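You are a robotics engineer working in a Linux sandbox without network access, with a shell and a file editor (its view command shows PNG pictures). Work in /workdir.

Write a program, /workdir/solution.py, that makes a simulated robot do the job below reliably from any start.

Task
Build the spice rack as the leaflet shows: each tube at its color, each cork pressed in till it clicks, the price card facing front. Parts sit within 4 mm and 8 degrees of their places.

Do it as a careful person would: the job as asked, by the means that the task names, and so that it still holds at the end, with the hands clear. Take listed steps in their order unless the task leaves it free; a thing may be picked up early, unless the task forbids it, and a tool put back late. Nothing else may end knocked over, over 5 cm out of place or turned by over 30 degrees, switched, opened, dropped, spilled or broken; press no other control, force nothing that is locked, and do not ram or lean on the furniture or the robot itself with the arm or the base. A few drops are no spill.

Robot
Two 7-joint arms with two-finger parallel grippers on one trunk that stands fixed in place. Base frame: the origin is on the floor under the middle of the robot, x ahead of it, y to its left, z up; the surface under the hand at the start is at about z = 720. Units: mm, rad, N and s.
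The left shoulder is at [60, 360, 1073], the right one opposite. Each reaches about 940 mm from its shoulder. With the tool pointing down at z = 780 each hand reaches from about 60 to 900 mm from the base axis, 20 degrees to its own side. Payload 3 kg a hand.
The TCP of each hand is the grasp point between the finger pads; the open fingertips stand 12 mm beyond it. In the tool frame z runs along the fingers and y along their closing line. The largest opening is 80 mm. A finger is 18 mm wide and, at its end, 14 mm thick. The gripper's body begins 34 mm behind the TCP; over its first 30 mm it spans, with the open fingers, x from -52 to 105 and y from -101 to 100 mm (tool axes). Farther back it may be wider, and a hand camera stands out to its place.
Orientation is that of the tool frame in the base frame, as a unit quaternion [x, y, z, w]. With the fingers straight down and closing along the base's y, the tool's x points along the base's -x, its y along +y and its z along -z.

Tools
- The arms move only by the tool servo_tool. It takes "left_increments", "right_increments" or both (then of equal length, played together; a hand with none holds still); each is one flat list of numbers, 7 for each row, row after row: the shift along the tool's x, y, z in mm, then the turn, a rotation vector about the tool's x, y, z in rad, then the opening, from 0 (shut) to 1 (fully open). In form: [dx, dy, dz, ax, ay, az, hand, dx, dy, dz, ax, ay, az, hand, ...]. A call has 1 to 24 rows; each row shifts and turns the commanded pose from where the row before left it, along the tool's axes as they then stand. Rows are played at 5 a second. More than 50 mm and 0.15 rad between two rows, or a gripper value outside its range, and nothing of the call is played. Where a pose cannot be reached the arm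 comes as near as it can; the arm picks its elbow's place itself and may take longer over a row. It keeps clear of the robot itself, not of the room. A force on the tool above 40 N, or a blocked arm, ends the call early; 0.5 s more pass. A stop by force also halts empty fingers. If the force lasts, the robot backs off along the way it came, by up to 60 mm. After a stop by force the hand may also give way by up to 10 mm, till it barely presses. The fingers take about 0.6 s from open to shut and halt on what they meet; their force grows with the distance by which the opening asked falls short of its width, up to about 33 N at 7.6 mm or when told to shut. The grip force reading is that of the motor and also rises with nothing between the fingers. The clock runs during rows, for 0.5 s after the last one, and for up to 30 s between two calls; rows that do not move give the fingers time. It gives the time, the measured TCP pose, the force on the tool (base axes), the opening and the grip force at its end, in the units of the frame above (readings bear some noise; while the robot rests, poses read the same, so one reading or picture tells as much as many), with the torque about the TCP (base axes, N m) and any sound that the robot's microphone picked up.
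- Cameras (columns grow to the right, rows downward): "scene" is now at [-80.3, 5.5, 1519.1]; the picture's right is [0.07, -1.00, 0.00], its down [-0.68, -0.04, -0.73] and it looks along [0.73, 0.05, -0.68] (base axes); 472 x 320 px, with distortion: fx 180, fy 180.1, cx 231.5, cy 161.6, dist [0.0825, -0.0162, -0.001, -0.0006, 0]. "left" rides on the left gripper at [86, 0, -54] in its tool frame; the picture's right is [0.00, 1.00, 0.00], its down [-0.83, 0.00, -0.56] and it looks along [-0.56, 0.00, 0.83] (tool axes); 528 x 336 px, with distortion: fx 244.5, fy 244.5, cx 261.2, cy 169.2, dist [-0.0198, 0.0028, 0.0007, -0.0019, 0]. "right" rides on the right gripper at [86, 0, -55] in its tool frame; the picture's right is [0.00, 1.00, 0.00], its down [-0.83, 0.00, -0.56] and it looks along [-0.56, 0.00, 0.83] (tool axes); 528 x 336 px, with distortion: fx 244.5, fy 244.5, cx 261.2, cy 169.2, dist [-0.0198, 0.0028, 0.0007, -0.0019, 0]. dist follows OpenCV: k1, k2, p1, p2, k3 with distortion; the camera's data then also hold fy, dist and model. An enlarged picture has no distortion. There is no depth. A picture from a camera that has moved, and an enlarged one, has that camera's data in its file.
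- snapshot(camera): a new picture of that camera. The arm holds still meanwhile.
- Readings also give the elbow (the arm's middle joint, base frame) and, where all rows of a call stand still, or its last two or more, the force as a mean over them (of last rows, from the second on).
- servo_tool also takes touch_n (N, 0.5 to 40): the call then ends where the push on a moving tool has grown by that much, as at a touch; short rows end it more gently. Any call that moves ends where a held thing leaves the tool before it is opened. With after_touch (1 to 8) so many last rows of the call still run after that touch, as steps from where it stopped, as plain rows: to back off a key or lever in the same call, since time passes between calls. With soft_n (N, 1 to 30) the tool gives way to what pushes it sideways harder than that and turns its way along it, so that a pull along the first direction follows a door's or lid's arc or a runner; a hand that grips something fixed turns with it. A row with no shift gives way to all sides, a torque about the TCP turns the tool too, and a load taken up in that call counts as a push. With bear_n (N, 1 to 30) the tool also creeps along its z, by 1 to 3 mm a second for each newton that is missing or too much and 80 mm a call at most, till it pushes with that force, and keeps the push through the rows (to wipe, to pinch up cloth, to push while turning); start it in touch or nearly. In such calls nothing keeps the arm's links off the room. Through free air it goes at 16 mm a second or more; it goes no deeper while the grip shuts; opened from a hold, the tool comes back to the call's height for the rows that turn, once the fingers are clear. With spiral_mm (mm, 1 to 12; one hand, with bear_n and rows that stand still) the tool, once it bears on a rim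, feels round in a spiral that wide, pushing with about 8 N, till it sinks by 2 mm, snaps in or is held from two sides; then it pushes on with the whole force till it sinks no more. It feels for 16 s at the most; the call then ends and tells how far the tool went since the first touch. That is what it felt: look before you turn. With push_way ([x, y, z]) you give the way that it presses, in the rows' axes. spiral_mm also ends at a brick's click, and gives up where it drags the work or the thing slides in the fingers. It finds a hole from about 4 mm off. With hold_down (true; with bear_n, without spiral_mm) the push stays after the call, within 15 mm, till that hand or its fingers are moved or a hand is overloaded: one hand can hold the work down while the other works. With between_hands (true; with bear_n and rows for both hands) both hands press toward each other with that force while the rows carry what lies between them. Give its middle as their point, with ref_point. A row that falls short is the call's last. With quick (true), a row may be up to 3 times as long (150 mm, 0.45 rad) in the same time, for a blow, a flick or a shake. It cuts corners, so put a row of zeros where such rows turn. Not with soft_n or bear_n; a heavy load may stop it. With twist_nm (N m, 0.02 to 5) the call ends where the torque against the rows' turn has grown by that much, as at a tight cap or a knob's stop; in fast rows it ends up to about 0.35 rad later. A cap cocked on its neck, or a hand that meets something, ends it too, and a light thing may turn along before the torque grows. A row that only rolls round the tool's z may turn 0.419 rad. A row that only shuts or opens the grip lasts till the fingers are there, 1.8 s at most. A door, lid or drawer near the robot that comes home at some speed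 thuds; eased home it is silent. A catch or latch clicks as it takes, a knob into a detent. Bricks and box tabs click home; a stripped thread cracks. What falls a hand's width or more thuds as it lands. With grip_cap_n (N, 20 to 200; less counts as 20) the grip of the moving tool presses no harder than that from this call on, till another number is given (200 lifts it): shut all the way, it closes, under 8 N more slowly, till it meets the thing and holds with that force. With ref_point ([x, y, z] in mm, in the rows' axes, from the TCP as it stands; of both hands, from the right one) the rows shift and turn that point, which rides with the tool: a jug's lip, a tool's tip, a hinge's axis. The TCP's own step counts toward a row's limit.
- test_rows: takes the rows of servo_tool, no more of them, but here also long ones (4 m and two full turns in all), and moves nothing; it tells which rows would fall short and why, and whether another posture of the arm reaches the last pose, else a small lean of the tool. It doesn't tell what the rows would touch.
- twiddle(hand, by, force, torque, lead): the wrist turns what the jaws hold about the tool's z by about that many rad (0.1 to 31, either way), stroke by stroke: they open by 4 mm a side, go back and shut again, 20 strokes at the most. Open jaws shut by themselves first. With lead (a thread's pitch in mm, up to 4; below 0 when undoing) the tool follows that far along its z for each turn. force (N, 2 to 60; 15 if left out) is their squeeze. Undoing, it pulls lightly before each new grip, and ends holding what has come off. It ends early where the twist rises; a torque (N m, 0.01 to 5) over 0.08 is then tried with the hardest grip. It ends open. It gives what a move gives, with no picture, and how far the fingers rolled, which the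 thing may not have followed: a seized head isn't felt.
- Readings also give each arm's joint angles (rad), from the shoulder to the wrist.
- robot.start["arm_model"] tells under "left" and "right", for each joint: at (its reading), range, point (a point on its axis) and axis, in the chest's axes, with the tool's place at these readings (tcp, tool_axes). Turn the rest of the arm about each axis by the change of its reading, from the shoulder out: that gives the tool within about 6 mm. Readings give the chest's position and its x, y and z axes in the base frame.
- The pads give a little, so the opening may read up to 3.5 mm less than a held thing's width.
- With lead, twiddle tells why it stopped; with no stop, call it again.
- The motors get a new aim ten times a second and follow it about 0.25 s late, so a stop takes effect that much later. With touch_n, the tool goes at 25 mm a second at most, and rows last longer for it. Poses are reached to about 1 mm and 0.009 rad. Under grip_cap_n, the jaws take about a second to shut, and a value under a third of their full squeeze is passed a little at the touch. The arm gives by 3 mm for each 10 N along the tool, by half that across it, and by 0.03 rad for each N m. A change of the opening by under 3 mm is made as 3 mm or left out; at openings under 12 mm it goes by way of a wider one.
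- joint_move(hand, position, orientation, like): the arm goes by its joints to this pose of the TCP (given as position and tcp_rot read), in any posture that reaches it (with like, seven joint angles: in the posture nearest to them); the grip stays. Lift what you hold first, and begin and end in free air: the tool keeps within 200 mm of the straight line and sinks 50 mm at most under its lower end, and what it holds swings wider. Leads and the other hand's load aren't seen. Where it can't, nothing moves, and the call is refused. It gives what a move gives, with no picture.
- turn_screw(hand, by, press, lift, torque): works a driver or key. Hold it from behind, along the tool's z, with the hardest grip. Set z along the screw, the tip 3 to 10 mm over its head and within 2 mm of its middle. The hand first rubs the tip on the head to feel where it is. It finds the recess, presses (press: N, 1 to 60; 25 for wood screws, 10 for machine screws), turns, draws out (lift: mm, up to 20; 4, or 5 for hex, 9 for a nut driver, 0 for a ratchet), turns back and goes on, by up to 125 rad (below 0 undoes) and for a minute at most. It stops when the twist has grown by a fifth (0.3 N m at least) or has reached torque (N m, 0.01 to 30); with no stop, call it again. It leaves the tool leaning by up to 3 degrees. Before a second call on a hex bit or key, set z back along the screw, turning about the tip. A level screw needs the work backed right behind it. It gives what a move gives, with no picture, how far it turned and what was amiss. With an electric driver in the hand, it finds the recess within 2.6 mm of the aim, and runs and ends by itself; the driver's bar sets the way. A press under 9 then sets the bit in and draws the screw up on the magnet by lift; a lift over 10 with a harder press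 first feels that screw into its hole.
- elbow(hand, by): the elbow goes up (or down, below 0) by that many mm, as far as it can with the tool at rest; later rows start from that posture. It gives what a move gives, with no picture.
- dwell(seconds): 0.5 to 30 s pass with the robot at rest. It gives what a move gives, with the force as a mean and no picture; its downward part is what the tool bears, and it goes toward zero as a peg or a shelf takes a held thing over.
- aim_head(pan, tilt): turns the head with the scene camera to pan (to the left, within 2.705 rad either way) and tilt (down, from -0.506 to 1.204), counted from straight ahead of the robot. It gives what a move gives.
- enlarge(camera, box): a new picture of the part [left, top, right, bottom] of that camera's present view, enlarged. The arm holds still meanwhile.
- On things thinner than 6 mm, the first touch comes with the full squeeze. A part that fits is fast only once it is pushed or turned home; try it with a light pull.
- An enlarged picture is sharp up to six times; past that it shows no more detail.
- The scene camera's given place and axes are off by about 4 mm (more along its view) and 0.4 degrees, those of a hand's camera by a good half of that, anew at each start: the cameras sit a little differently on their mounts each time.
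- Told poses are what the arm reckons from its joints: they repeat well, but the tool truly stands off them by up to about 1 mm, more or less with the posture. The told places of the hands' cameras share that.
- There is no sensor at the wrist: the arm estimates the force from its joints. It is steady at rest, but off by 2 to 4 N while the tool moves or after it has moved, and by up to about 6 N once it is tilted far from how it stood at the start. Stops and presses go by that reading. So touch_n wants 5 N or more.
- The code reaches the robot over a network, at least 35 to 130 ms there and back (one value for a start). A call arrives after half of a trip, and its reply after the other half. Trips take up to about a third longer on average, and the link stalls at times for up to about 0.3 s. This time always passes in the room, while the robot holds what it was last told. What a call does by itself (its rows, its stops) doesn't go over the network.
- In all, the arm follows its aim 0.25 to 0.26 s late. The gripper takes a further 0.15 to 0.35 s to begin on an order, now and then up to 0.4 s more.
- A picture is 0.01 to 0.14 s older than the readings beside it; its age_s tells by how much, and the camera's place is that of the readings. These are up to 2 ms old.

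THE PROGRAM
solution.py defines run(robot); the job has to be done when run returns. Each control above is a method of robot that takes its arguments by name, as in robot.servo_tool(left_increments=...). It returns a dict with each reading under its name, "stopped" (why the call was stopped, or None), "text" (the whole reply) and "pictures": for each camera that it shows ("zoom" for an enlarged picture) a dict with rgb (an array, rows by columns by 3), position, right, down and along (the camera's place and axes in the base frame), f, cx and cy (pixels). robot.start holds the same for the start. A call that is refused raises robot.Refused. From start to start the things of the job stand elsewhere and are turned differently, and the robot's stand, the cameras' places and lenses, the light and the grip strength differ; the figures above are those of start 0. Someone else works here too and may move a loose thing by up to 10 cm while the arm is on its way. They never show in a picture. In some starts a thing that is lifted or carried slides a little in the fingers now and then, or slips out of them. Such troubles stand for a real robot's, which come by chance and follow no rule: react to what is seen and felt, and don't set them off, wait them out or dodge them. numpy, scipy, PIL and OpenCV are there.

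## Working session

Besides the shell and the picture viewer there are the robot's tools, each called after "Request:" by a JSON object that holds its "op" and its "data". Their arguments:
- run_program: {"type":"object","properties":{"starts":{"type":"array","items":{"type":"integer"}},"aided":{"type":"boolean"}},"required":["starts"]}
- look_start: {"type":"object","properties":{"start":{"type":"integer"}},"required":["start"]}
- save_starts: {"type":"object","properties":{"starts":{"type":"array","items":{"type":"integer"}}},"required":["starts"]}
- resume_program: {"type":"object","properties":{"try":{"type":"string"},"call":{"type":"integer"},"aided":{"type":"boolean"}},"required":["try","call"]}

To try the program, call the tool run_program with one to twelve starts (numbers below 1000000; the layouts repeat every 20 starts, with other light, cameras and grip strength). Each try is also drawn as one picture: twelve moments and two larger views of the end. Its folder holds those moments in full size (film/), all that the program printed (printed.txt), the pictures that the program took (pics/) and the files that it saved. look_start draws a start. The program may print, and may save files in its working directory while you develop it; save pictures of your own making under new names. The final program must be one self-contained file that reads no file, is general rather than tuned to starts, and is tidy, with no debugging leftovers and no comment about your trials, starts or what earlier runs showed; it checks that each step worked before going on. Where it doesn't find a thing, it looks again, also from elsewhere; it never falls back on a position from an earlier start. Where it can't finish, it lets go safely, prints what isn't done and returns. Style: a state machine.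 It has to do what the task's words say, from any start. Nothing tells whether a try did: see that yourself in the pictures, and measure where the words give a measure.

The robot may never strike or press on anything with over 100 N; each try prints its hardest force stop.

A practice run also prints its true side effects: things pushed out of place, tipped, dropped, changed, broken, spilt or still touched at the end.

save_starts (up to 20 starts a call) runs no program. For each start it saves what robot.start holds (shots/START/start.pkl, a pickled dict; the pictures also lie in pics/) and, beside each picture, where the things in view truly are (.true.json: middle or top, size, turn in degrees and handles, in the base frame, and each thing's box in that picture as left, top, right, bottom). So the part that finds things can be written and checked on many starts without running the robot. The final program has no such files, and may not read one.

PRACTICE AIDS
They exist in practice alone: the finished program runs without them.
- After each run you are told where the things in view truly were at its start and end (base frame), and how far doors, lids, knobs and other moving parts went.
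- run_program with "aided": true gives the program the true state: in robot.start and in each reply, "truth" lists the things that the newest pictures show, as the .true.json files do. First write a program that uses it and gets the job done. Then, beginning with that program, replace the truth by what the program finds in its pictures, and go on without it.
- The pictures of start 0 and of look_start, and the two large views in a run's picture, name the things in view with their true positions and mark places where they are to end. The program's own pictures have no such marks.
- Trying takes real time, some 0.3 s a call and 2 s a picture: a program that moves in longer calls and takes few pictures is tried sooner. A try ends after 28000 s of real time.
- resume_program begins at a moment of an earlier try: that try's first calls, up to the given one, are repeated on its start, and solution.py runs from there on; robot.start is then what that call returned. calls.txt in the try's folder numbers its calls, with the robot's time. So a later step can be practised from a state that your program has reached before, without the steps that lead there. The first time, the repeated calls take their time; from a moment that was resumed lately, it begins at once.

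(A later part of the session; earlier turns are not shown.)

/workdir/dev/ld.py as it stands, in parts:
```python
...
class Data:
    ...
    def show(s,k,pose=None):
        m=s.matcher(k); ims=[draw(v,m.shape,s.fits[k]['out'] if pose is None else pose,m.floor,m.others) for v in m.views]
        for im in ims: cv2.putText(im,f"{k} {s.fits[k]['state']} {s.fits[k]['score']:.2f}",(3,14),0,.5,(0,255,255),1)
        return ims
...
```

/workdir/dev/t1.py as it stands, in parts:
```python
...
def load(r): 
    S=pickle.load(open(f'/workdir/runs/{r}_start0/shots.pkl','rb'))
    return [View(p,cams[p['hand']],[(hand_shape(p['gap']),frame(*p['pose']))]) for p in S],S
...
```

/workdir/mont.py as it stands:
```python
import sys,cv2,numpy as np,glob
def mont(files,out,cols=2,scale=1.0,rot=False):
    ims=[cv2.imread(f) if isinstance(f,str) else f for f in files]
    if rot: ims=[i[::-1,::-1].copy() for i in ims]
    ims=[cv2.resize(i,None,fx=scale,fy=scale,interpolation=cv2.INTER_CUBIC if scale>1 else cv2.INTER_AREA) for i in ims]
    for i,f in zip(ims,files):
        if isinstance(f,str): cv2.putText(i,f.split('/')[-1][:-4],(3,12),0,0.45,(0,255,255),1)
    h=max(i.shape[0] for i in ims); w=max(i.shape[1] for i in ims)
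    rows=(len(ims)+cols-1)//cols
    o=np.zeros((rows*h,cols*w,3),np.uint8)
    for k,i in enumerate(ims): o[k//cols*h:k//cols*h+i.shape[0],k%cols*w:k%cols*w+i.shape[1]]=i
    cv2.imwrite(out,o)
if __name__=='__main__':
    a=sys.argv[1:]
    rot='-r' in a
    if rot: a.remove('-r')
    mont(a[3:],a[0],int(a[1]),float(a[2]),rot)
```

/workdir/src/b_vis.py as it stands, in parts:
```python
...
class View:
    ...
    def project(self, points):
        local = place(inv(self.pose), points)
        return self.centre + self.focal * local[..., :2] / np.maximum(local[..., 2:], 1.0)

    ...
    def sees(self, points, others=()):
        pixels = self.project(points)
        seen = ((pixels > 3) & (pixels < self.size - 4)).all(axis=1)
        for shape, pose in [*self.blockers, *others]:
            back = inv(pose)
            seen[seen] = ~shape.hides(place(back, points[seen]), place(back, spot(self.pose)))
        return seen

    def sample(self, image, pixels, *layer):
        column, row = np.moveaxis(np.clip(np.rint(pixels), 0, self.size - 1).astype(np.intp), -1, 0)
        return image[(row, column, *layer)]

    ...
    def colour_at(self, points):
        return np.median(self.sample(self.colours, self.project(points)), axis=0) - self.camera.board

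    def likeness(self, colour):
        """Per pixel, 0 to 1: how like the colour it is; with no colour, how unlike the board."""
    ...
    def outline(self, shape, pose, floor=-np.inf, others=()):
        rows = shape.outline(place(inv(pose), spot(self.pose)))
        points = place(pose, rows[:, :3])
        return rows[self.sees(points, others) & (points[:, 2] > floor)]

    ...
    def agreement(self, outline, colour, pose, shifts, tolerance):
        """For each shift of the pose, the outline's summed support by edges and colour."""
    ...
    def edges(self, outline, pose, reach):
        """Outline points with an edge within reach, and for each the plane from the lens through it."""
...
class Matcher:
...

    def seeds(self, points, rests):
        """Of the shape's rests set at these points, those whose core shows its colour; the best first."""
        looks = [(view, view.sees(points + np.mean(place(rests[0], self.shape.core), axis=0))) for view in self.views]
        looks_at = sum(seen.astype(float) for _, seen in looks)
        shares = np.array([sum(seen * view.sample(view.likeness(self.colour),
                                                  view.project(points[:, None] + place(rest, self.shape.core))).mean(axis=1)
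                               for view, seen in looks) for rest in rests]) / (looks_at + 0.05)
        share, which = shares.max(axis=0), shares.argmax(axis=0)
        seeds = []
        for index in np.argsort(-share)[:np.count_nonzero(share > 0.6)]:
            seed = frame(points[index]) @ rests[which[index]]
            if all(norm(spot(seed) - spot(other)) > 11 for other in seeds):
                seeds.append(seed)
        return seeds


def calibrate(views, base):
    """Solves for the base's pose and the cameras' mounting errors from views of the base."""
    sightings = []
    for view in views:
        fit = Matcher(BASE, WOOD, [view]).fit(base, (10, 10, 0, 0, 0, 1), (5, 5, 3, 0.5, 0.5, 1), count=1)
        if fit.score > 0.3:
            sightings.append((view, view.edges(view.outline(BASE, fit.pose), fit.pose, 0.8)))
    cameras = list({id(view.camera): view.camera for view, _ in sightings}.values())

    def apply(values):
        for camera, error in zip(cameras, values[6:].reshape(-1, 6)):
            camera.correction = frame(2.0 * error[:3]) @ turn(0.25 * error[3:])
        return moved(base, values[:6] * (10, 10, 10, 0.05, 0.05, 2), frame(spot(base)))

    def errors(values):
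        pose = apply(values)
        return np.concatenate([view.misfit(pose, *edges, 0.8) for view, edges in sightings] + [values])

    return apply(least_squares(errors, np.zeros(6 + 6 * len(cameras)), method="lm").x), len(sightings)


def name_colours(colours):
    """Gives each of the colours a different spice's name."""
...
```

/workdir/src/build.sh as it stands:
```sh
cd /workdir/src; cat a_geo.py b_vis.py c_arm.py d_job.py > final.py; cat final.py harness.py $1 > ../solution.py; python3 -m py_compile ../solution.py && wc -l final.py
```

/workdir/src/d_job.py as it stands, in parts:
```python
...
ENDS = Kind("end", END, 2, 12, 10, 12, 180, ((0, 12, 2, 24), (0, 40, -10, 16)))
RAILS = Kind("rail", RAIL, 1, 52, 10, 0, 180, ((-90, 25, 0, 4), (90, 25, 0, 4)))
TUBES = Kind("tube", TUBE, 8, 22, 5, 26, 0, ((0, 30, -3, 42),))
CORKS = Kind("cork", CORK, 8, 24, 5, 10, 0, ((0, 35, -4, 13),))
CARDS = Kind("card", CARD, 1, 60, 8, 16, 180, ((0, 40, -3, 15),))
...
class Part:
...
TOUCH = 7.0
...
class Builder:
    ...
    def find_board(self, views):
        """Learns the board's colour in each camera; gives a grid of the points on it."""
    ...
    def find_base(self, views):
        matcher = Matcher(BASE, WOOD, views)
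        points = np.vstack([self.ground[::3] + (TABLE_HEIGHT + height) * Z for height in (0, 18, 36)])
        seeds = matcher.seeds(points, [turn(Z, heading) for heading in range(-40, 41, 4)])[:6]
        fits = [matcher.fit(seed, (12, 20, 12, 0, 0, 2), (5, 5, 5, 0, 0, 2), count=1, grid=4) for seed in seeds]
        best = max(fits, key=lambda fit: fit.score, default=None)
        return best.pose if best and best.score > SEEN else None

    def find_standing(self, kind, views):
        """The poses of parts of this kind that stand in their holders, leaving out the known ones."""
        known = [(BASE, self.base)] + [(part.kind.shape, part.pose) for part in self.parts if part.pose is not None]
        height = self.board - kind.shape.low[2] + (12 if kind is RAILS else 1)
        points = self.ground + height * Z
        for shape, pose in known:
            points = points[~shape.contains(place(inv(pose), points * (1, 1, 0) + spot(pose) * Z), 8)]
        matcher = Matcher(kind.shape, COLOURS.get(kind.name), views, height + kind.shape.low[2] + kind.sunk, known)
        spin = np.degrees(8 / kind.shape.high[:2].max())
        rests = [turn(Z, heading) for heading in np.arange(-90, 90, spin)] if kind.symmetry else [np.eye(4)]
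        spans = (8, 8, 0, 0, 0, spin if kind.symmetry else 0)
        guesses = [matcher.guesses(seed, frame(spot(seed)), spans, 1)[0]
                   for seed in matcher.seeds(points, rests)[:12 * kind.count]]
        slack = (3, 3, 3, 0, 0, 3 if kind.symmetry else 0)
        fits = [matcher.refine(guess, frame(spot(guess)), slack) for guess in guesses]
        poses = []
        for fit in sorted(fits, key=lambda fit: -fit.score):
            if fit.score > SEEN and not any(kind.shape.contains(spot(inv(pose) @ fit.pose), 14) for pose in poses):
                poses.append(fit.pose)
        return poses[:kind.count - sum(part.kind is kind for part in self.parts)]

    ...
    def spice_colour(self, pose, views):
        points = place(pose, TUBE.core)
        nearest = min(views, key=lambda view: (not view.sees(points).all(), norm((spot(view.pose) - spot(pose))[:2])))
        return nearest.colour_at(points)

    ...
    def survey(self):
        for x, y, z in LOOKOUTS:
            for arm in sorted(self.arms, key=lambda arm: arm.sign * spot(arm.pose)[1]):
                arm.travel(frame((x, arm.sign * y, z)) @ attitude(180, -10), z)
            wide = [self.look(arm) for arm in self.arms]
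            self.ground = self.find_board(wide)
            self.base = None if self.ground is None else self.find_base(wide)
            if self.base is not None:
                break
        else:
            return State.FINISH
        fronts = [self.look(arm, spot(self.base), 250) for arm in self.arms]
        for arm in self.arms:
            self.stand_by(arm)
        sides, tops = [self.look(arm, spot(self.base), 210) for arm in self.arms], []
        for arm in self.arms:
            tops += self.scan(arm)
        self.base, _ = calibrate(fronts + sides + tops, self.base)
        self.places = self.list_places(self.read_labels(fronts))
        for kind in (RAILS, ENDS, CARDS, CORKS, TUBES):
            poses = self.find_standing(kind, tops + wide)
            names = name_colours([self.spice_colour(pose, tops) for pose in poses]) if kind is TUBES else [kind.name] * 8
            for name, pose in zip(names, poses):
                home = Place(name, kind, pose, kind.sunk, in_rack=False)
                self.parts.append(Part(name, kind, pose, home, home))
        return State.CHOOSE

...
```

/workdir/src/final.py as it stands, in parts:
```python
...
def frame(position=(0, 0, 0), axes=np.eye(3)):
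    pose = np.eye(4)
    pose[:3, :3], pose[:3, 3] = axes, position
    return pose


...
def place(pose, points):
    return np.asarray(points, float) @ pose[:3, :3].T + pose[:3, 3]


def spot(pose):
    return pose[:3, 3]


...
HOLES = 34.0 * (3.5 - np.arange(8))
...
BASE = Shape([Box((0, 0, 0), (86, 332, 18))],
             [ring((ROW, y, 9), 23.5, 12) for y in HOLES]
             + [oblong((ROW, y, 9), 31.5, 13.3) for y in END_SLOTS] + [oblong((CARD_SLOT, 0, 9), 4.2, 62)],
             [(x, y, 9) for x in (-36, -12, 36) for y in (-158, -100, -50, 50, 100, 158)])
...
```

View /tmp/a.png

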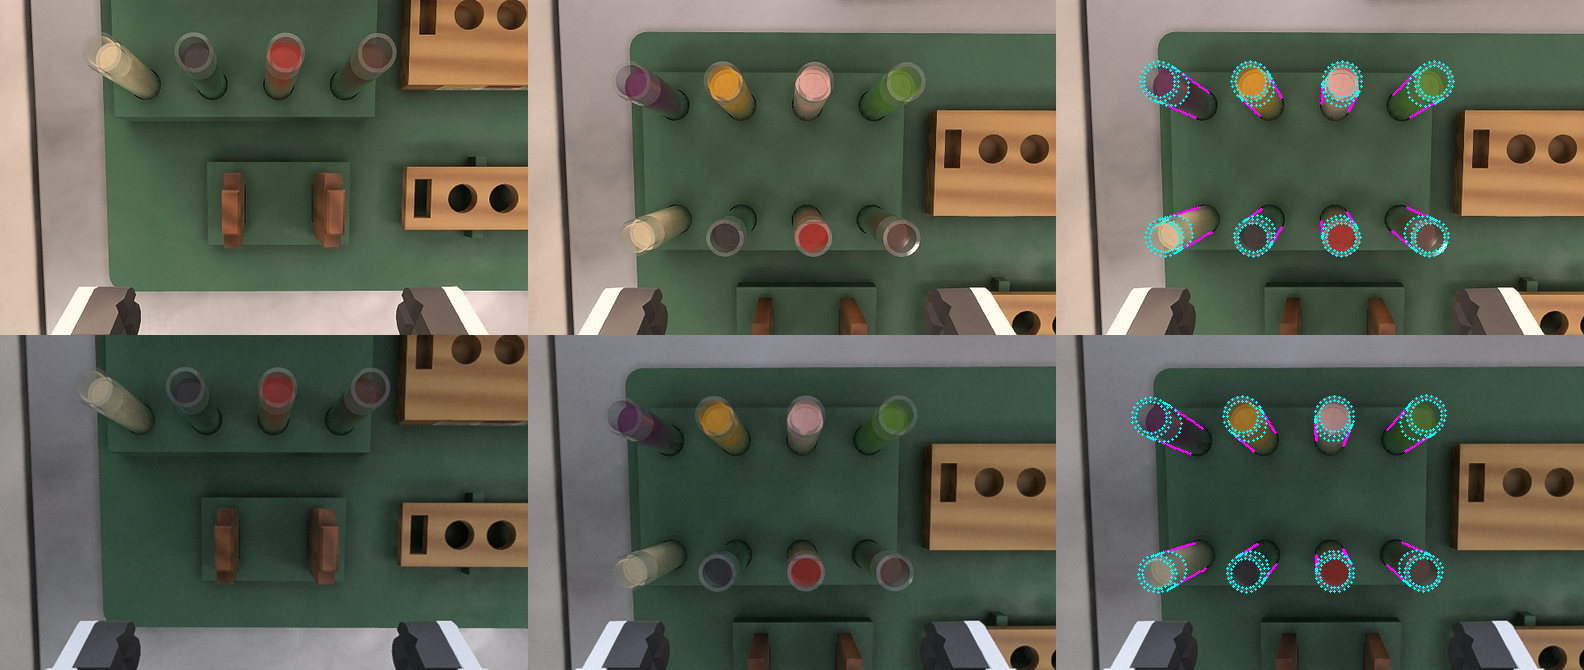

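```bash
cd /workdir/src; cat > ../dev/sub.py <<'E'
def sub(f,a,b):
    f='/workdir/src/'+f; s=open(f).read(); assert s.count(a)==1,(a,s.count(a)); open(f,'w').write(s.replace(a,b))
def between(f,a,b,new):
    f='/workdir/src/'+f; s=open(f).read(); i=s.index(a); j=s.index(b,i+1); open(f,'w').write(s[:i]+new+s[j:])
E
python3 - <<'E'
exec(open('/workdir/dev/sub.py').read())
between('b_vis.py','    def seeds(self','def calibrate','''    def seeds(self, points, rests, count):
        """The likeliest poses among the shape's rests set at these points, by colour and top edges."""
        middle = np.mean(place(rests[0], self.shape.core), axis=0)
        looks = [(view, view.sees(points + middle, self.others)) for view in self.views]
        witnesses = sum(seen.astype(float) for _, seen in looks) + 0.05
        found = []
        for rest in rests:
            core, share = place(rest, self.shape.core), np.zeros(len(points))
            for view, seen in looks:
                share[seen] += view.sample(view.likeness(self.colour), view.project(points[seen, None] + core)).mean(axis=1)
            likely, merit = share > 0.6 * witnesses, np.zeros(len(points))
            top = self.shape.outline(place(inv(rest), 2000 * Z))
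            for view, seen in looks:
                if (likely & seen).any():
                    origin = points[likely & seen].mean(axis=0)
                    merit[likely & seen] += view.agreement(top, self.colour, frame(origin) @ rest,
                                                           points[likely & seen] - origin, 2.5) / len(top)
            found += [(merit[i] / (witnesses[i] + 0.2), frame(points[i]) @ rest) for i in np.flatnonzero(likely)]
        seeds = []
        for _, seed in sorted(found, key=lambda pair: -pair[0]):
            if len(seeds) < count and all(norm(spot(seed) - spot(other)) > 11 for other in seeds):
                seeds.append(seed)
        return seeds


''')
sub('d_job.py','range(-40, 41, 4)])[:6]','range(-40, 41, 4)], 5)')
sub('d_job.py','matcher.seeds(points, rests)[:12 * kind.count]','matcher.seeds(points, rests, 5 + 4 * kind.count)')
sub('d_job.py','self.find_standing(kind, tops + wide)','self.find_standing(kind, tops)')
E
sh build.sh; cd ..; cat > dev/t3.py <<'E'
exec(open('dev/ld.py').read())
class R: pass
for run in sys.argv[1:]:
    D=Data(run); V=[D.view(i) for i in range(14)]
    r=R(); r.start=pickle.load(open('shots/0/start.pkl','rb')); b=Builder(r)
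    t=time.time(); b.ground=b.find_board(V[:2]); b.base=b.find_base(V[:2]); print(spot(b.base),time.time()-t); b.base=D.base; tops=V[6:14]
    for y in HOLES: print('label',np.mean([v.colour_at(place(b.base,[(BASE.low[0],y+a,z) for a in range(-10,11,2) for z in (3.2,4,4.8)])) for v in V[2:4]],axis=0))
    for kind in (RAILS, ENDS, CARDS, CORKS, TUBES):
        t=time.time(); poses=b.find_standing(kind,tops)
        names = name_colours([b.spice_colour(pose, tops) for pose in poses]) if kind is TUBES else [kind.name] * 8
        print(kind.name,len(poses),round(time.time()-t,1),[(n,np.round(spot(p)-spot(b.base)+(812,70,738)).astype(int).tolist()) for n,p in zip(names,poses)])
        for n,p in zip(names,poses): b.parts.append(Part(n,kind,p,None))
E
python3 dev/t3.py 012_start1 012_start6
```

```text
1029 final.py
[811.98  70.27 737.83] 1.690460205078125
label [ 0.61 -1.08 -0.02]
label [ 1.34 -0.08 -0.39]
label [-0.01 -0.83 -0.17]
label [0.37 0.03 0.59]
label [ 0.71 -0.11 -0.55]
label [0.65 0.12 0.45]
label [ 0.34  0.14 -0.9 ]
label [ 1.07  0.81 -0.33]
rail 1 5.1 [('rail', [677, 70, 745])]
end 2 1.5 [('end', [673, 375, 767]), ('end', [672, 305, 766])]
card 1 1.4 [('card', [667, -176, 755])]
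cork 8 1.1 [('cork', [812, -155, 744]), ('cork', [812, -207, 743]), ('cork', [747, -155, 743]), ('cork', [812, -259, 743]), ('cork', [747, -207, 744]), ('cork', [747, -259, 744]), ('cork', [812, -311, 743]), ('cork', [747, -312, 743])]
tube 8 5.2 [('red', [767, 341, 780]), ('pink', [857, 341, 780]), ('yellow', [857, 393, 779]), ('green', [857, 289, 779]), ('brown', [767, 289, 779]), ('cream', [767, 445, 780]), ('black', [767, 393, 780]), ('purple', [857, 445, 780])]
[812.38  67.86 737.04] 1.6344516277313232
label [ 0.61 -1.17 -0.24]
label [ 1.44 -0.11 -0.67]
label [-0.02 -0.89 -0.38]
label [0.37 0.   0.44]
label [ 0.71 -0.13 -0.71]
label [0.66 0.1  0.3 ]
label [ 0.32  0.11 -1.1 ]
label [ 1.06  0.8  -0.49]
rail 1 5.2 [('rail', [677, 70, 746])]
end 2 1.4 [('end', [672, 305, 765]), ('end', [673, 376, 767])]
card 1 1.4 [('card', [666, -175, 755])]
cork 8 1.1 [('cork', [746, -155, 744]), ('cork', [812, -207, 743]), ('cork', [811, -155, 744]), ('cork', [746, -259, 744]), ('cork', [746, -207, 744]), ('cork', [811, -259, 744]), ('cork', [746, -311, 744]), ('cork', [811, -311, 743])]
tube 8 5.2 [('red', [767, 342, 779]), ('yellow', [857, 393, 779]), ('pink', [858, 341, 779]), ('green', [857, 289, 778]), ('cream', [768, 446, 779]), ('brown', [767, 289, 779]), ('black', [767, 394, 779]), ('purple', [857, 445, 780])]
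```

Request:
{"op": "run_program", "data": {"starts": [0,1,2], "aided": true}}

```text
start 0: the program ran to its end; ended at 589 s after 391 calls; force stops 0; side effects: spice cork1 is still touched; picture: runs/013_start0/film.png
truly, at the start (base frame, mm): dark rack end middle [672.0, 305.0, 767.0], turned -90.0 degrees; dark rack end middle [672.0, 375.0, 767.0], turned -90.0 degrees; holed rack rail middle [677.0, 70.0, 745.0], turned -90.0 degrees; yellow turmeric tube middle [857.0, 393.0, 779.0], turned -90.0 degrees; red paprika tube middle [767.0, 341.0, 779.0], turned -90.0 degrees; green matcha tube middle [857.0, 289.0, 779.0], turned -90.0 degrees; cream garlic tube middle [767.0, 445.0, 779.0], turned -90.0 degrees; brown cacao tube middle [767.0, 289.0, 779.0], turned -90.0 degrees; pink rock salt tube middle [857.0, 341.0, 779.0], turned -90.0 degrees; black nigella tube middle [767.0, 393.0, 779.0], turned -90.0 degrees; purple beet tube middle [857.0, 445.0, 779.0], turned -90.0 degrees; spice price card middle [667.0, -175.0, 754.0], turned -90.0 degrees; cork stopper middle [747.0, -155.0, 744.0], turned 90.0 degrees; cork stopper middle [747.0, -207.0, 744.0], turned 90.0 degrees; cork stopper middle [747.0, -259.0, 744.0], turned 90.0 degrees; cork stopper middle [747.0, -311.0, 744.0], turned 90.0 degrees
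truly, at the end (base frame, mm): dark rack end middle [824.0, -82.0, 772.0], turned -90.0 degrees; dark rack end middle [824.0, 222.0, 772.0], turned -90.0 degrees; holed rack rail middle [824.0, 70.0, 801.0], turned -90.0 degrees; yellow turmeric tube middle [825.0, 190.0, 785.0], turned -137.0 degrees; red paprika tube middle [823.0, 156.0, 785.0], turned -146.0 degrees; green matcha tube middle [824.0, 121.0, 785.0], turned -140.0 degrees; cream garlic tube middle [823.0, 88.0, 785.0], turned -152.0 degrees; brown cacao tube middle [824.0, 54.0, 785.0], turned -139.0 degrees; pink rock salt tube middle [824.0, 20.0, 785.0], turned -144.0 degrees; black nigella tube middle [825.0, -14.0, 785.0], turned -148.0 degrees; purple beet tube middle [824.0, -49.0, 785.0], turned -151.0 degrees; spice price card middle [666.0, -175.0, 754.0], turned -90.0 degrees; cork stopper middle [825.0, 190.0, 837.0], turned 79.0 degrees; cork stopper middle [584.0, -289.0, 941.0], turned -37.0 degrees; cork stopper middle [747.0, -259.0, 744.0], turned 90.0 degrees; cork stopper middle [747.0, -311.0, 744.0], turned 90.0 degrees
not done: cork, cork, cork, cork, cork, cork, card

start 1: the program ran to its end; ended at 563 s after 378 calls; force stops 0; side effects: spice cork4 is still touched; picture: runs/013_start1/film.png
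truly, at the start (base frame, mm): dark rack end middle [672.0, 305.0, 767.0], turned -90.0 degrees; dark rack end middle [672.0, 375.0, 767.0], turned -90.0 degrees; holed rack rail middle [677.0, 70.0, 745.0], turned -90.0 degrees; yellow turmeric tube middle [857.0, 393.0, 779.0], turned -90.0 degrees; red paprika tube middle [767.0, 341.0, 779.0], turned -90.0 degrees; green matcha tube middle [857.0, 289.0, 779.0], turned -90.0 degrees; cream garlic tube middle [767.0, 445.0, 779.0], turned -90.0 degrees; brown cacao tube middle [767.0, 289.0, 779.0], turned -90.0 degrees; pink rock salt tube middle [857.0, 341.0, 779.0], turned -90.0 degrees; black nigella tube middle [767.0, 393.0, 779.0], turned -90.0 degrees; purple beet tube middle [857.0, 445.0, 779.0], turned -90.0 degrees; spice price card middle [667.0, -175.0, 754.0], turned -90.0 degrees; cork stopper middle [747.0, -155.0, 744.0], turned 90.0 degrees; cork stopper middle [747.0, -207.0, 744.0], turned 90.0 degrees; cork stopper middle [747.0, -259.0, 744.0], turned 90.0 degrees; cork stopper middle [747.0, -311.0, 744.0], turned 90.0 degrees
truly, at the end (base frame, mm): dark rack end middle [825.0, -82.0, 772.0], turned -90.0 degrees; dark rack end middle [825.0, 222.0, 772.0], turned -90.0 degrees; holed rack rail middle [826.0, 71.0, 801.0], turned -90.0 degrees; yellow turmeric tube middle [825.0, 190.0, 785.0], turned -138.0 degrees; red paprika tube middle [825.0, 156.0, 785.0], turned -138.0 degrees; green matcha tube middle [825.0, 122.0, 785.0], turned -139.0 degrees; cream garlic tube middle [825.0, 88.0, 785.0], turned -155.0 degrees; brown cacao tube middle [825.0, 53.0, 785.0], turned -139.0 degrees; pink rock salt tube middle [825.0, 20.0, 785.0], turned -144.0 degrees; black nigella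 tube middle [825.0, -15.0, 785.0], turned -148.0 degrees; purple beet tube middle [825.0, -48.0, 785.0], turned -151.0 degrees; spice price card middle [667.0, -175.0, 754.0], turned -90.0 degrees; cork stopper middle [825.0, 190.0, 837.0], turned 81.0 degrees; cork stopper middle [747.0, -207.0, 744.0], turned 90.0 degrees; cork stopper middle [747.0, -259.0, 744.0], turned 90.0 degrees; cork stopper middle [747.0, -311.0, 744.0], turned 90.0 degrees
insert: the right hand does not reach [ 741. -157.  768.]
not done: cork, cork, cork, cork, cork, cork, cork, card

start 2: the program ran to its end; ended at 620 s after 438 calls; force stops 0; side effects: spice cork5 is still touched; picture: runs/013_start2/film.png
truly, at the start (base frame, mm): dark rack end middle [672.0, 305.0, 767.0], turned -90.0 degrees; dark rack end middle [672.0, 375.0, 767.0], turned -90.0 degrees; holed rack rail middle [677.0, 70.0, 745.0], turned -90.0 degrees; yellow turmeric tube middle [857.0, 393.0, 779.0], turned -90.0 degrees; red paprika tube middle [767.0, 341.0, 779.0], turned -90.0 degrees; green matcha tube middle [857.0, 289.0, 779.0], turned -90.0 degrees; cream garlic tube middle [767.0, 445.0, 779.0], turned -90.0 degrees; brown cacao tube middle [767.0, 289.0, 779.0], turned -90.0 degrees; pink rock salt tube middle [857.0, 341.0, 779.0], turned -90.0 degrees; black nigella tube middle [767.0, 393.0, 779.0], turned -90.0 degrees; purple beet tube middle [857.0, 445.0, 779.0], turned -90.0 degrees; spice price card middle [667.0, -175.0, 754.0], turned -90.0 degrees; cork stopper middle [747.0, -155.0, 744.0], turned 90.0 degrees; cork stopper middle [747.0, -207.0, 744.0], turned 90.0 degrees; cork stopper middle [747.0, -259.0, 744.0], turned 90.0 degrees; cork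 stopper middle [747.0, -311.0, 744.0], turned 90.0 degrees
truly, at the end (base frame, mm): dark rack end middle [825.0, -82.0, 772.0], turned -90.0 degrees; dark rack end middle [824.0, 222.0, 772.0], turned -90.0 degrees; holed rack rail middle [824.0, 70.0, 801.0], turned -90.0 degrees; yellow turmeric tube middle [825.0, 190.0, 785.0], turned -138.0 degrees; red paprika tube middle [824.0, 156.0, 785.0], turned -145.0 degrees; green matcha tube middle [825.0, 122.0, 785.0], turned -139.0 degrees; cream garlic tube middle [825.0, 87.0, 785.0], turned -152.0 degrees; brown cacao tube middle [825.0, 54.0, 785.0], turned -139.0 degrees; pink rock salt tube middle [824.0, 20.0, 785.0], turned -144.0 degrees; black nigella tube middle [825.0, -14.0, 785.0], turned -148.0 degrees; purple beet tube middle [824.0, -49.0, 785.0], turned -151.0 degrees; spice price card middle [666.0, -175.0, 754.0], turned -90.0 degrees; cork stopper middle [825.0, 190.0, 837.0], turned 81.0 degrees; cork stopper middle [747.0, -207.0, 744.0], turned 90.0 degrees; cork stopper middle [747.0, -259.0, 744.0], turned 90.0 degrees; cork stopper middle [747.0, -311.0, 744.0], turned 90.0 degrees
not done: cork, cork, cork, cork, cork, cork, card
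```

```bash
cd /workdir; cat > dev/lg.sh <<'E'
# usage: lg.sh run  -> compact log
sed -e 's/true //; s/yaw //; s/  */ /g; s/\[ /[/g; s/the force on the tool changed by as much[^"'"'"']*/TOUCH/; s/stopped: stopped in//' $(ls -d /workdir/runs/$1* | head -1)/log.txt | grep -v -e '^ part' -e '^ places' -e 'BASE'
E
sh dev/lg.sh 013_start0 | grep -v "^ #.*\[\]$" | cut -c1-190 | head -150
```

```text
base (array([811.6, 69.1, 737.7]), [-0.01, 0.01, 0.02]) [([0.93, 0.12, -0.5], [-0.02, 0.1, -0.05]), ([-0.29, -0.08, -0.59], [-0.12, 0.05, -0.11])]
== end left -> [823.7 -82.9 771.7] call 29 t49
 fit17 END v[14] s=0.81 at [671.6 303.9 766.3] d [0.2 0. 0.2] [0. 0. -1.4] [672.0, 305.0, 767.0] -90.0 tilt 0 err [-0.4 -1.1 -0.7] 0.2s
 fit18 END v[15, 16] s=0.63 at [825.3 -83.5 808.8] d [1.4 0.4 -0.1] [0. 0.5 -0. ] [825.0, -84.0, 808.0] -90.0 tilt 0 err [0.3 0.5 0.8] 0.5s
 #43 t88 l {'touch_n': 7.0} [813.0, -82.2, 787.1] F[3.4, -1.3, -0.7] gap 11.5 ["stopped in row 7 (left hand): TOUCH's line, as far along as the tool got"]
 insert -> RELEASE short 0.8 [824.0, -83.0, 772.0] -90.0 tilt 0 err [0.1 0.5 0.5]
 fit19 END v[17, 18] s=0.63 at [823.4 -83. 771.9] d [-0.2 -0. 0.1] [1.1 0. 0.4] [824.0, -82.0, 772.0] -90.0 tilt 0 err [-0.6 -1. -0.1] 0.4s
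== end left -> [823.6 221.1 771.7] call 47 t91
 fit20 END v[19] s=0.80 at [671.4 373.8 766.6] d [-0. -0.3 -0.2] [0. 0. 0.5] [672.0, 375.0, 767.0] -90.0 tilt 0 err [-0.6 -1.2 -0.4] 0.2s
 fit21 END v[20, 21] s=0.67 at [823.6 220.5 808.1] d [0.2 1.4 -0.4] [0. -0.2 0. ] [824.0, 221.0, 808.0] -90.0 tilt 0 err [-0.4 -0.5 0.1] 0.5s
 #65 t116 l {'touch_n': 7.0} [825.5, 222.4, 794.8] F[2.7, 0.1, 0.6] gap 11.5 ["stopped in row 7 (left hand): TOUCH's line, as far along as the tool got"]
 insert -> RELEASE short 0.1 [824.0, 222.0, 772.0] -90.0 tilt 0 err [-0.3 -0.9 -0.3]
 fit22 END v[22, 23] s=0.69 at [823.2 220.6 771.1] d [-0.4 -0.5 -0.5] [-0.4 0. 0.7] [824.0, 222.0, 772.0] -90.0 tilt 0 err [-0.8 -1.4 -0.9] 0.4s
== rail left -> [823.6 69.1 800.7] call 69 t119
 fit23 RAIL v[24] s=0.85 at [676.4 68.5 744.8] d [-0.4 -0.5 0.2] [0. 0. -0.1] [677.0, 70.0, 745.0] -90.0 tilt 0 err [-0.6 -1.5 -0.2] 0.2s
 fit24 RAIL v[25, 26] s=0.74 at [822.1 68.7 837.9] d [0.2 1. -0.3] [-0.1 -0.2 0.1] [823.0, 70.0, 838.0] -90.0 tilt 0 err [-0.9 -1.3 -0.1] 0.7s
 #84 t146 l {'touch_n': 7.0} [824.4, 68.6, 805.6] F[1.5, 1.4, -0.8] gap 51.5 ["stopped in row 7 (left hand): TOUCH's line, as far along as the tool got"]
 insert -> RELEASE short 0.3 [824.0, 70.0, 801.0] -90.0 tilt 0 err [-0.6 -1.2 -0. ]
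 fit25 RAIL v[27, 28] s=0.76 at [823.5 69. 801.1] d [-0.1 -0.1 0.4] [-0.1 0.2 0.1] [824.0, 70.0, 801.0] -90.0 tilt 0 err [-0.5 -1. 0.1] 0.4s
== yellow left -> [823.6 188.1 784.7] call 88 t149
 fit26 TUBE v[29] s=0.52 at [856. 392. 778.5] d [-0.5 -0.3 0.1] [0. 0. 0.] [857.0, 393.0, 779.0] -90.0 tilt 0 err [-1. -1. -0.5] 0.2s
 fit27 TUBE v[30, 31] s=0.40 at [823.7 186.1 880.6] d [0.3 0.8 -0.3] [-0.1 1.3 -0. ] [824.0, 186.0, 881.0] -137.0 tilt 1 err [-0.3 0.1 -0.4] 0.6s
 #108 t185 l {'touch_n': 7.0} [822.4, 191.5, 826.1] F[1.2, -0.2, -1.0] gap 21.4 ["stopped in row 3 (left hand): TOUCH's line, as far along as the tool got"]
 insert -> RELEASE short 0.3 [825.0, 189.0, 785.0] -137.0 tilt 1 err [-0.8 -0.5 -0.1]
 fit28 TUBE v[32, 33] s=0.53 at [824. 188.4 785.3] d [0.1 0.6 0.7] [-0.2 0.1 0. ] [825.0, 190.0, 785.0] -137.0 tilt 0 err [-1. -1.6 0.3] 0.4s
== red left -> [823.6 154.1 784.7] call 112 t188
 fit29 TUBE v[34] s=0.52 at [766.1 340. 778.6] d [-0.3 0. 0.1] [0. 0. 0.] [767.0, 341.0, 779.0] -90.0 tilt 0 err [-0.9 -1. -0.4] 0.2s
 fit30 TUBE v[35, 36] s=0.40 at [823.3 152.6 879.5] d [0.3 0.1 0.8] [0. 0.9 0. ] [824.0, 152.0, 881.0] -144.0 tilt 1 err [-0.7 0.6 -1.5] 0.6s
 insert -> RELEASE short -0.8 [824.0, 154.0, 785.0] -144.0 tilt 2 err [-1. 0.6 -1.1]
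 fit31 TUBE v[37, 38] s=0.53 at [823.2 154.9 784.8] d [-0.9 0.1 0.2] [0.4 0.4 0. ] [824.0, 156.0, 785.0] -144.0 tilt 0 err [-0.8 -1.1 -0.2] 0.4s
== green left -> [823.6 120.1 784.7] call 135 t221
 fit32 TUBE v[39] s=0.43 at [856.2 287.8 778.4] d [-0.3 -0.3 0. ] [0. 0. 0.] [857.0, 289.0, 779.0] -90.0 tilt 0 err [-0.8 -1.2 -0.6] 0.2s
 fit33 TUBE v[40, 41] s=0.38 at [824.1 119.3 882.5] d [2. 0.5 -2.2] [-0. 0.6 -0. ] [825.0, 120.0, 882.0] -140.0 tilt 1 err [-0.9 -0.7 0.5] 0.6s
 #154 t252 l {'touch_n': 7.0} [822.4, 123.3, 826.1] F[2.8, 0.2, 0.3] gap 21.4 ["stopped in row 3 (left hand): TOUCH's line, as far along as the tool got"]
 insert -> RELEASE short 1.2 [824.0, 121.0, 785.0] -140.0 tilt 1 err [-0.1 -0.9 0.9]
 fit34 TUBE v[42, 43] s=0.56 at [823.8 120.4 784.6] d [-0.1 0.4 -0.1] [0.1 0. 0. ] [824.0, 121.0, 785.0] -140.0 tilt 0 err [-0.2 -0.6 -0.4] 0.4s
== cream left -> [823.6 86.1 784.7] call 158 t255
 fit35 TUBE v[44] s=0.58 at [766. 444. 778.6] d [-0.4 -0.1 0.1] [0. 0. 0.] [767.0, 445.0, 779.0] -90.0 tilt 0 err [-1. -1. -0.4] 0.2s
 fit36 TUBE v[45, 46] s=0.42 at [823.7 84. 879.5] d [1.7 0.7 0.8] [-0. 0.2 -0. ] [824.0, 85.0, 881.0] -152.0 tilt 1 err [-0.3 -1. -1.5] 0.5s
 insert -> RELEASE short -0.5 [823.0, 88.0, 785.0] -152.0 tilt 1 err [-0.6 -0.7 -0.8]
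 fit37 TUBE v[47, 48] s=0.60 at [822.8 86.8 784.6] d [-1.1 -0.3 -0.1] [0.3 0.1 0. ] [823.0, 88.0, 785.0] -152.0 tilt 0 err [-0.2 -1.2 -0.4] 0.4s
== brown left -> [823.6 52.1 784.7] call 178 t287
 fit38 TUBE v[49] s=0.48 at [766.4 288. 778.7] d [0. 0.1 0.1] [0. 0. 0.] [767.0, 289.0, 779.0] -90.0 tilt 0 err [-0.6 -1. -0.3] 0.2s
 fit39 TUBE v[50, 51] s=0.41 at [823.5 50.8 879.9] d [0.4 1.1 1. ] [0. 0.2 0. ] [824.0, 51.0, 881.0] -139.0 tilt 1 err [-0.5 -0.2 -1.1] 0.5s
 insert -> RELEASE short -0.7 [824.0, 54.0, 785.0] -139.0 tilt 0 err [-0.9 -1. -1. ]
 fit40 TUBE v[52, 53] s=0.59 at [823.4 52.5 784.6] d [-0.5 0.1 -0.1] [0. 0.1 0. ] [824.0, 54.0, 785.0] -139.0 tilt 0 err [-0.6 -1.5 -0.4] 0.3s
== pink left -> [823.6 18.1 784.7] call 199 t318
 fit41 TUBE v[54] s=0.55 at [856.3 340.1 779.3] d [-0.2 -0.1 0. ] [0. 0. 0.] [857.0, 341.0, 779.0] -90.0 tilt 0 err [-0.7 -0.9 0.3] 0.2s
 fit42 TUBE v[55, 56] s=0.40 at [824.7 17. 880.6] d [1.9 0.4 -0. ] [-0.1 0.3 -0. ] [825.0, 17.0, 880.0] -143.0 tilt 1 err [-0.3 -0. 0.6] 0.5s
 #218 t349 l {'touch_n': 7.0} [821.8, 22.1, 827.3] F[4.1, 1.4, -0.1] gap 21.4 ["stopped in row 3 (left hand): TOUCH's line, as far along as the tool got"]
 insert -> RELEASE short 1.4 [824.0, 19.0, 785.0] -144.0 tilt 1 err [-0.1 -0.5 1.1]
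 fit43 TUBE v[57, 58] s=0.59 at [823.5 18.7 784.6] d [-0.6 0.2 -0.1] [0.2 -0.1 -0. ] [824.0, 20.0, 785.0] -144.0 tilt 0 err [-0.5 -1.3 -0.4] 0.4s
== black left -> [823.7 -15.9 784.7] call 222 t352
 fit44 TUBE v[59] s=0.46 at [766.1 391.7 778.7] d [-0.3 -0.4 0.1] [0. 0. 0.] [767.0, 393.0, 779.0] -90.0 tilt 0 err [-0.9 -1.3 -0.3] 0.2s
 fit45 TUBE v[60, 61] s=0.37 at [824.4 -16.3 879.7] d [1.3 0.2 0.2] [-0. 0.5 -0. ] [825.0, -16.0, 879.0] -147.0 tilt 1 err [-0.6 -0.3 0.7] 0.5s
 insert -> RELEASE short 1.0 [824.0, -15.0, 785.0] -148.0 tilt 1 err [0.1 -0.6 0.7]
 fit46 TUBE v[62, 63] s=0.58 at [823.9 -15.3 784.7] d [-0.3 0.5 -0. ] [-0.1 0.2 0. ] [825.0, -14.0, 785.0] -148.0 tilt 0 err [-1.1 -1.3 -0.3] 0.3s
== purple left -> [823.7 -49.9 784.7] call 243 t384
 fit47 TUBE v[64] s=0.44 at [856.3 444. 778.8] d [0.1 -0.2 -0. ] [0. 0. 0.] [857.0, 445.0, 779.0] -90.0 tilt 0 err [-0.7 -1. -0.2] 0.2s
 fit48 TUBE v[65, 66] s=0.47 at [823.8 -52.4 882.2] d [2.6 1.3 -0.1] [0.1 -0.4 0. ] [824.0, -51.0, 881.0] -151.0 tilt 0 err [-0.2 -1.4 1.2] 0.6s
 #262 t414 l {'touch_n': 7.0} [820.7, -45.2, 826.4] F[1.1, 0.6, -1.1] gap 21.4 ["stopped in row 3 (left hand): TOUCH's line, as far along as the tool got"]
 insert -> RELEASE short 1.4 [823.0, -49.0, 785.0] -151.0 tilt 1 err [-0.2 -1.3 1.1]
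 fit49 TUBE v[67, 68] s=0.54 at [823. -49.9 784.6] d [-0.4 -0.6 -0.2] [0.3 0.7 0. ] [824.0, -49.0, 785.0] -151.0 tilt 0 err [-1. -0.9 -0.4] 0.3s
== cork left -> [823.6 188.1 836.7] call 266 t417
 fit50 CORK v[69] s=0.74 at [746.9 -156.5 743.1] d [-0. -0.8 0.1] [0. 0. 0.] [747.0, -155.0, 744.0] 90.0 tilt 0 err [-0.1 -1.5 -0.9] 0.1s
 fit51 CORK v[70, 71] s=0.52 at [824.9 188.3 872.4] d [0.2 -0. -1. ] [0. 2.5 0. ] [825.0, 188.0, 873.0] 81.0 tilt 2 err [-0.1 0.3 -0.6] 0.3s
 #282 t438 l {'touch_n': 7.0} [821.6, 190.1, 861.0] F[0.8, -0.7, -0.5] gap 23.0 ["stopped in row 5 (left hand): TOUCH's line, as far along as the tool got"]
 insert -> ALIGN short 29.6 [823.0, 188.0, 867.0] 81.0 tilt 2 err [0.2 0.1 -0.7]
 fit52 CORK v[72, 73] s=0.51 at [823. 188.3 866.4] d [0.1 -0. -0.1] [0. -1.1 0. ] [823.0, 188.0, 867.0] 81.0 tilt 2 err [0. 0.3 -0.6] 0.3s
 #290 t446 l {'touch_n': 7.0} [822.0, 191.5, 855.0] F[2.0, -0.5, -1.6] gap 23.0 ["stopped in row 7 (left hand): TOUCH's line, as far along as the tool got"]
 insert -> PRESS short 4.3 [824.0, 189.0, 838.0] 79.0 tilt 0 err [0.1 0.5 2.9]
 #291 t448 l {'touch_n': 22} [824.1, 191.7, 849.1] F[0.6, -0.8, -1.2] gap 23.0 ['heard: snap', "stopped in row 12 (left hand): TOUCH's line, as far along as the tool got"]
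 press -> RELEASE short -1.6 [826.0, 189.0, 837.0] 79.0 tilt 1 err [0.3 0.6 -1.9]
 fit53 CORK v[74, 75] s=0.56 at [824.2 188.4 837.2] d [0.2 0.6 0.5] [-0.1 0.1 0. ] [825.0, 190.0, 837.0] 79.0 tilt 0 err [-0.8 -1.6 0.2] 0.3s
== cork right -> [746.9 -156.5 743.1] call 295 t452
 fit54 CORK v[76] s=0.76 at [811.5 -155.8 743.5] d [-0.3 0. 0.1] [0. 0. 0.] [747.0, -207.0, 744.0] 90.0 tilt 0 err [64.5 51.2 -0.5] 0.1s
 fit55 CORK v[77, 78] s=0.65 at [746.6 -156. 778.2] d [0.9 -0.2 0. ] [0. -1.8 0. ] [747.0, -207.0, 744.0] 90.0 tilt 0 err [-0.4 51. 34.2] 0.3s
 #312 t480 r {'touch_n': 7.0} [743.8, -157.8, 758.5] F[2.2, -1.0, -0.2] gap 23.0 ["stopped in row 7 (right hand): TOUCH's line, as far along as the tool got"]
 insert -> RELEASE short 2.3 [747.0, -207.0, 744.0] 90.0 tilt 0 err [1. 50.7 1.4]
 fit56 CORK v[79, 80] s=0.81 at [746.5 -156.3 743.3] d [-0.3 0.3 0.2] [-0. 0.9 -0. ] [747.0, -207.0, 744.0] 90.0 tilt 0 err [-0.5 50.7 -0.7] 0.4s
== cork left -> [823.6 154.1 836.7] call 316 t484
 fit57 CORK v[81] s=0.73 at [746.6 -156.9 743.2] d [-0.3 -0.3 0.2] [0. 0. -0.] [747.0, -207.0, 744.0] 90.0 tilt 0 err [-0.4 50.1 -0.8] 0.2s
 fit58 CORK v[82, 83] s=0.51 at [823. 154.6 871.8] d [-0.8 0.1 -0.6] [0. 2.4 0. ] [825.0, 190.0, 837.0] 79.0 tilt 0 err [-2. -35.4 34.8] 0.3s
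 #333 t515 l {'touch_n': 7.0} [822.4, 155.8, 852.9] F[1.0, -0.3, -1.0] gap 23.0 ["stopped in row 7 (left hand): TOUCH's line, as far along as the tool got"]
 insert -> PRESS short 1.3 [825.0, 190.0, 837.0] 79.0 tilt 0 err [-1.2 -36.3 1. ]
 #334 t518 l {'touch_n': 22} [823.1, 156.5, 849.1] F[1.4, 0.1, -0.7] gap 23.0 ['heard: snap', "stopped in row 11 (left hand): TOUCH's line, as far along as the tool got"]
 press -> RELEASE short -2.5 [825.0, 190.0, 837.0] 79.0 tilt 0 err [-0.4 -35.6 -2.8]
 fit59 CORK v[84, 85] s=0.55 at [823. 154.2 837. ] d [-0.4 -0.5 0.3] [-0.6 -0.2 -0. ] [825.0, 190.0, 837.0] 79.0 tilt 0 err [-2. -35.8 -0. ] 0.4s
== cork right -> [746.6 -156.9 743.2] call 338 t521
 fit60 CORK v[86] s=0.75 at [747.1 -207.9 741.5] d [0.4 -0.4 0. ] [0. 0. 0.] [747.0, -207.0, 744.0] 90.0 tilt 0 err [0.1 -0.9 -2.5] 0.2s
 fit61 CORK v[87, 88] s=0.63 at [746.7 -156.7 781.6] d [3.2 -0.2 -2.2] [0. -6.1 0. ] [747.0, -156.0, 781.0] 95.0 tilt 0 err [-0.3 -0.7 0.6] 0.4s
 #355 t549 r {'touch_n': 7.0} [743.6, -157.8, 767.8] F[2.9, -0.8, 0.7] gap 23.0 ["stopped in row 5 (right hand): TOUCH's line, as far along as the tool got"]
 insert -> ALIGN short 28.3 [746.0, -156.0, 771.0] 95.0 tilt 6 err [0.3 -0.6 0.5]
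 fit62 CORK v[89, 90] s=0.68 at [746.4 -156.6 771.5] d [-0. 0. 0.1] [0. 0.3 0. ] [746.0, -156.0, 771.0] 95.0 tilt 6 err [0.4 -0.6 0.5] 0.4s
 #362 t556 r {'touch_n': 7.0} [743.4, -159.0, 768.1] F[1.1, -0.7, 3.5] gap 23.0 ["stopped in row 5 (right hand): TOUCH's line, as far along as the tool got"]
 insert -> ALIGN short 30.8 [748.0, -157.0, 772.0] 95.0 tilt 5 err [0.5 -0.5 2.1]
 fit63 CORK v[91, 92] s=0.66 at [747.9 -157.8 772.2] d [-0.9 0.1 1.2] [-0. -3.8 -0. ] [748.0, -157.0, 772.0] 95.0 tilt 5 err [-0.1 -0.8 0.2] 0.4s
 #368 t562 r {'touch_n': 7.0} [745.7, -158.2, 769.6] F[4.2, -1.1, 1.2] gap 23.0 ["stopped in row 6 (right hand): TOUCH's line, as far along as the tool got"]
 insert -> ALIGN short 29.1 [748.0, -155.0, 772.0] 95.0 tilt 8 err [-0. -1. 0.4]
 fit64 CORK v[93, 94] s=0.66 at [747.9 -156. 772.4] d [-0.6 -0. -0.3] [-0. 2.7 -0. ] [748.0, -155.0, 772.0] 95.0 tilt 8 err [-0.1 -1. 0.4] 0.4s
 #374 t568 r {'touch_n': 7.0} [742.5, -158.9, 770.6] F[1.5, -2.1, 3.6] gap 23.0 ["stopped in row 5 (right hand): TOUCH's line, as far along as the tool got"]
 insert -> ALIGN short 29.7 [748.0, -157.0, 773.0] 96.0 tilt 6 err [-0.6 -0.3 -0. ]
 fit65 CORK v[95, 96] s=0.64 at [747.4 -157.5 772.9] d [-0. 0.2 0.1] [-0. -0.5 -0. ] [748.0, -157.0, 773.0] 96.0 tilt 6 err [-0.6 -0.5 -0.1] 0.4s
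 #381 t575 r {'touch_n': 7.0} [743.3, -156.3, 770.5] F[2.1, 0.5, 0.0] gap 23.0 ["stopped in row 4 (right hand): TOUCH's line, as far along as the tool got"]
 insert -> ALIGN short 28.4 [746.0, -154.0, 772.0] 95.0 tilt 6 err [-0.4 -1.1 -0.4]
 fit66 CORK v[97, 98] s=0.67 at [745.9 -155. 771.7] d [0. -0. 0.] [-0. 1. -0.] [746.0, -154.0, 772.0] 95.0 tilt 6 err [-0.1 -1. -0.3] 0.4s
 #386 t580 r {'touch_n': 7.0} [743.7, -159.3, 769.0] F[0.5, -0.8, -0.7] gap 23.0 ["stopped in row 5 (right hand): TOUCH's line, as far along as the tool got"]
 insert -> ALIGN short 28.8 [746.0, -157.0, 772.0] 95.0 tilt 5 err [0.5 -1.1 0. ]
 fit67 CORK v[99, 100] s=0.67 at [746. -157.9 771.8] d [-0.2 -0.4 0. ] [0. -1.3 0. ] [746.0, -157.0, 772.0] 95.0 tilt 5 err [-0. -0.9 -0.2] 0.4s
end 589.2 calls 391
```

```bash
cd /workdir; python3 - <<'E'
exec(open('dev/ld.py').read())
D=Data('013_start0')
ims=[]
for k in (51,61,62): ims+=D.show(k)
ims+=D.show(60)+D.show(59)
mont([cv2.resize(i[:,64:464],None,fx=1.3,fy=1.3,interpolation=cv2.INTER_CUBIC) for i in ims],'/tmp/a.png',3,1)
E
for s in 1 2; do sh dev/lg.sh 013_start$s | grep -v "^ #.*\[\]$" | grep -e '^==' -e 'insert -> ALIGN' -e TROUB -e 'v\[.*, .*s=0.[0-3]' | cut -c1-150 | grep -v '^== [a-z]* left' | head -24; done
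```

```text
 insert -> ALIGN short 30.9 [826.0, -80.0, 801.0] -90.0 tilt 1 err [-0.7 -0.8 1.3]
 insert -> ALIGN short 30.7 [826.0, -80.0, 801.0] -90.0 tilt 0 err [-0.5 -0.7 1. ]
 insert -> ALIGN short 30.8 [827.0, -80.0, 802.0] -90.0 tilt 1 err [0.1 -0.9 0.1]
 insert -> ALIGN short 31.0 [825.0, 223.0, 802.0] -89.0 tilt 0 err [-0.1 0. 0.4]
 insert -> ALIGN short 30.9 [825.0, 223.0, 803.0] -89.0 tilt 0 err [0.2 0.3 -0.7]
 insert -> ALIGN short 30.1 [826.0, 223.0, 802.0] -90.0 tilt 0 err [0.1 -0.2 -0.5]
 insert -> ALIGN short 89.7 [826.0, 86.0, 873.0] -155.0 tilt 0 err [-0. 0.5 1. ]
 insert -> ALIGN short 90.3 [826.0, -15.0, 876.0] -148.0 tilt 1 err [-0.6 0.7 -1.4]
 insert -> ALIGN short 89.6 [827.0, -15.0, 873.0] -148.0 tilt 0 err [-0.9 0.4 1. ]
 insert -> ALIGN short 90.6 [825.0, -48.0, 874.0] -151.0 tilt 0 err [-0.5 0.6 0.9]
== cork right -> [747. -154.4 742.8] call 354 t523
 insert -> ALIGN short 27.7 [747.0, -207.0, 744.0] 90.0 tilt 0 err [2.2 53.2 26.5]
 TROUBLE insert the right hand does not reach [741. -157. 768.] call 376
 insert -> ALIGN short 30.9 [824.0, 223.0, 803.0] -90.0 tilt 1 err [0.9 -0.7 -0.9]
 insert -> ALIGN short 30.6 [825.0, 223.0, 802.0] -90.0 tilt 1 err [0.2 -0.8 -0.2]
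 insert -> ALIGN short 30.5 [826.0, 223.0, 802.0] -90.0 tilt 0 err [0.6 -0.9 -0.3]
== cork right -> [748.9 -155.6 742.5] call 307 t455
 insert -> ALIGN short 30.4 [747.0, -207.0, 744.0] 90.0 tilt 0 err [2. 51.9 28.9]
 insert -> ALIGN short 29.9 [747.0, -207.0, 744.0] 90.0 tilt 0 err [1.9 52.4 28.4]
 insert -> ALIGN short 30.0 [747.0, -207.0, 744.0] 90.0 tilt 0 err [3.1 51.5 28.5]
 insert -> ALIGN short 29.1 [747.0, -207.0, 744.0] 90.0 tilt 0 err [1.2 50.9 27.6]
== cork right -> [748.7 -154.6 742.5] call 381 t550
 insert -> ALIGN short 28.2 [747.0, -207.0, 744.0] 90.0 tilt 0 err [1.5 51.9 26.7]
 insert -> ALIGN short 29.7 [747.0, -207.0, 744.0] 90.0 tilt 0 err [1.7 53.3 28.3]
 insert -> ALIGN short 29.3 [747.0, -207.0, 744.0] 90.0 tilt 0 err [1.9 53.1 27.8]
 insert -> ALIGN short 29.3 [747.0, -207.0, 744.0] 90.0 tilt 0 err [1.4 51.6 27.8]
 insert -> ALIGN short 29.5 [747.0, -207.0, 744.0] 90.0 tilt 0 err [1.4 52.7 28.1]
 insert -> ALIGN short 30.1 [747.0, -207.0, 744.0] 90.0 tilt 0 err [1.5 50.5 28.6]
```

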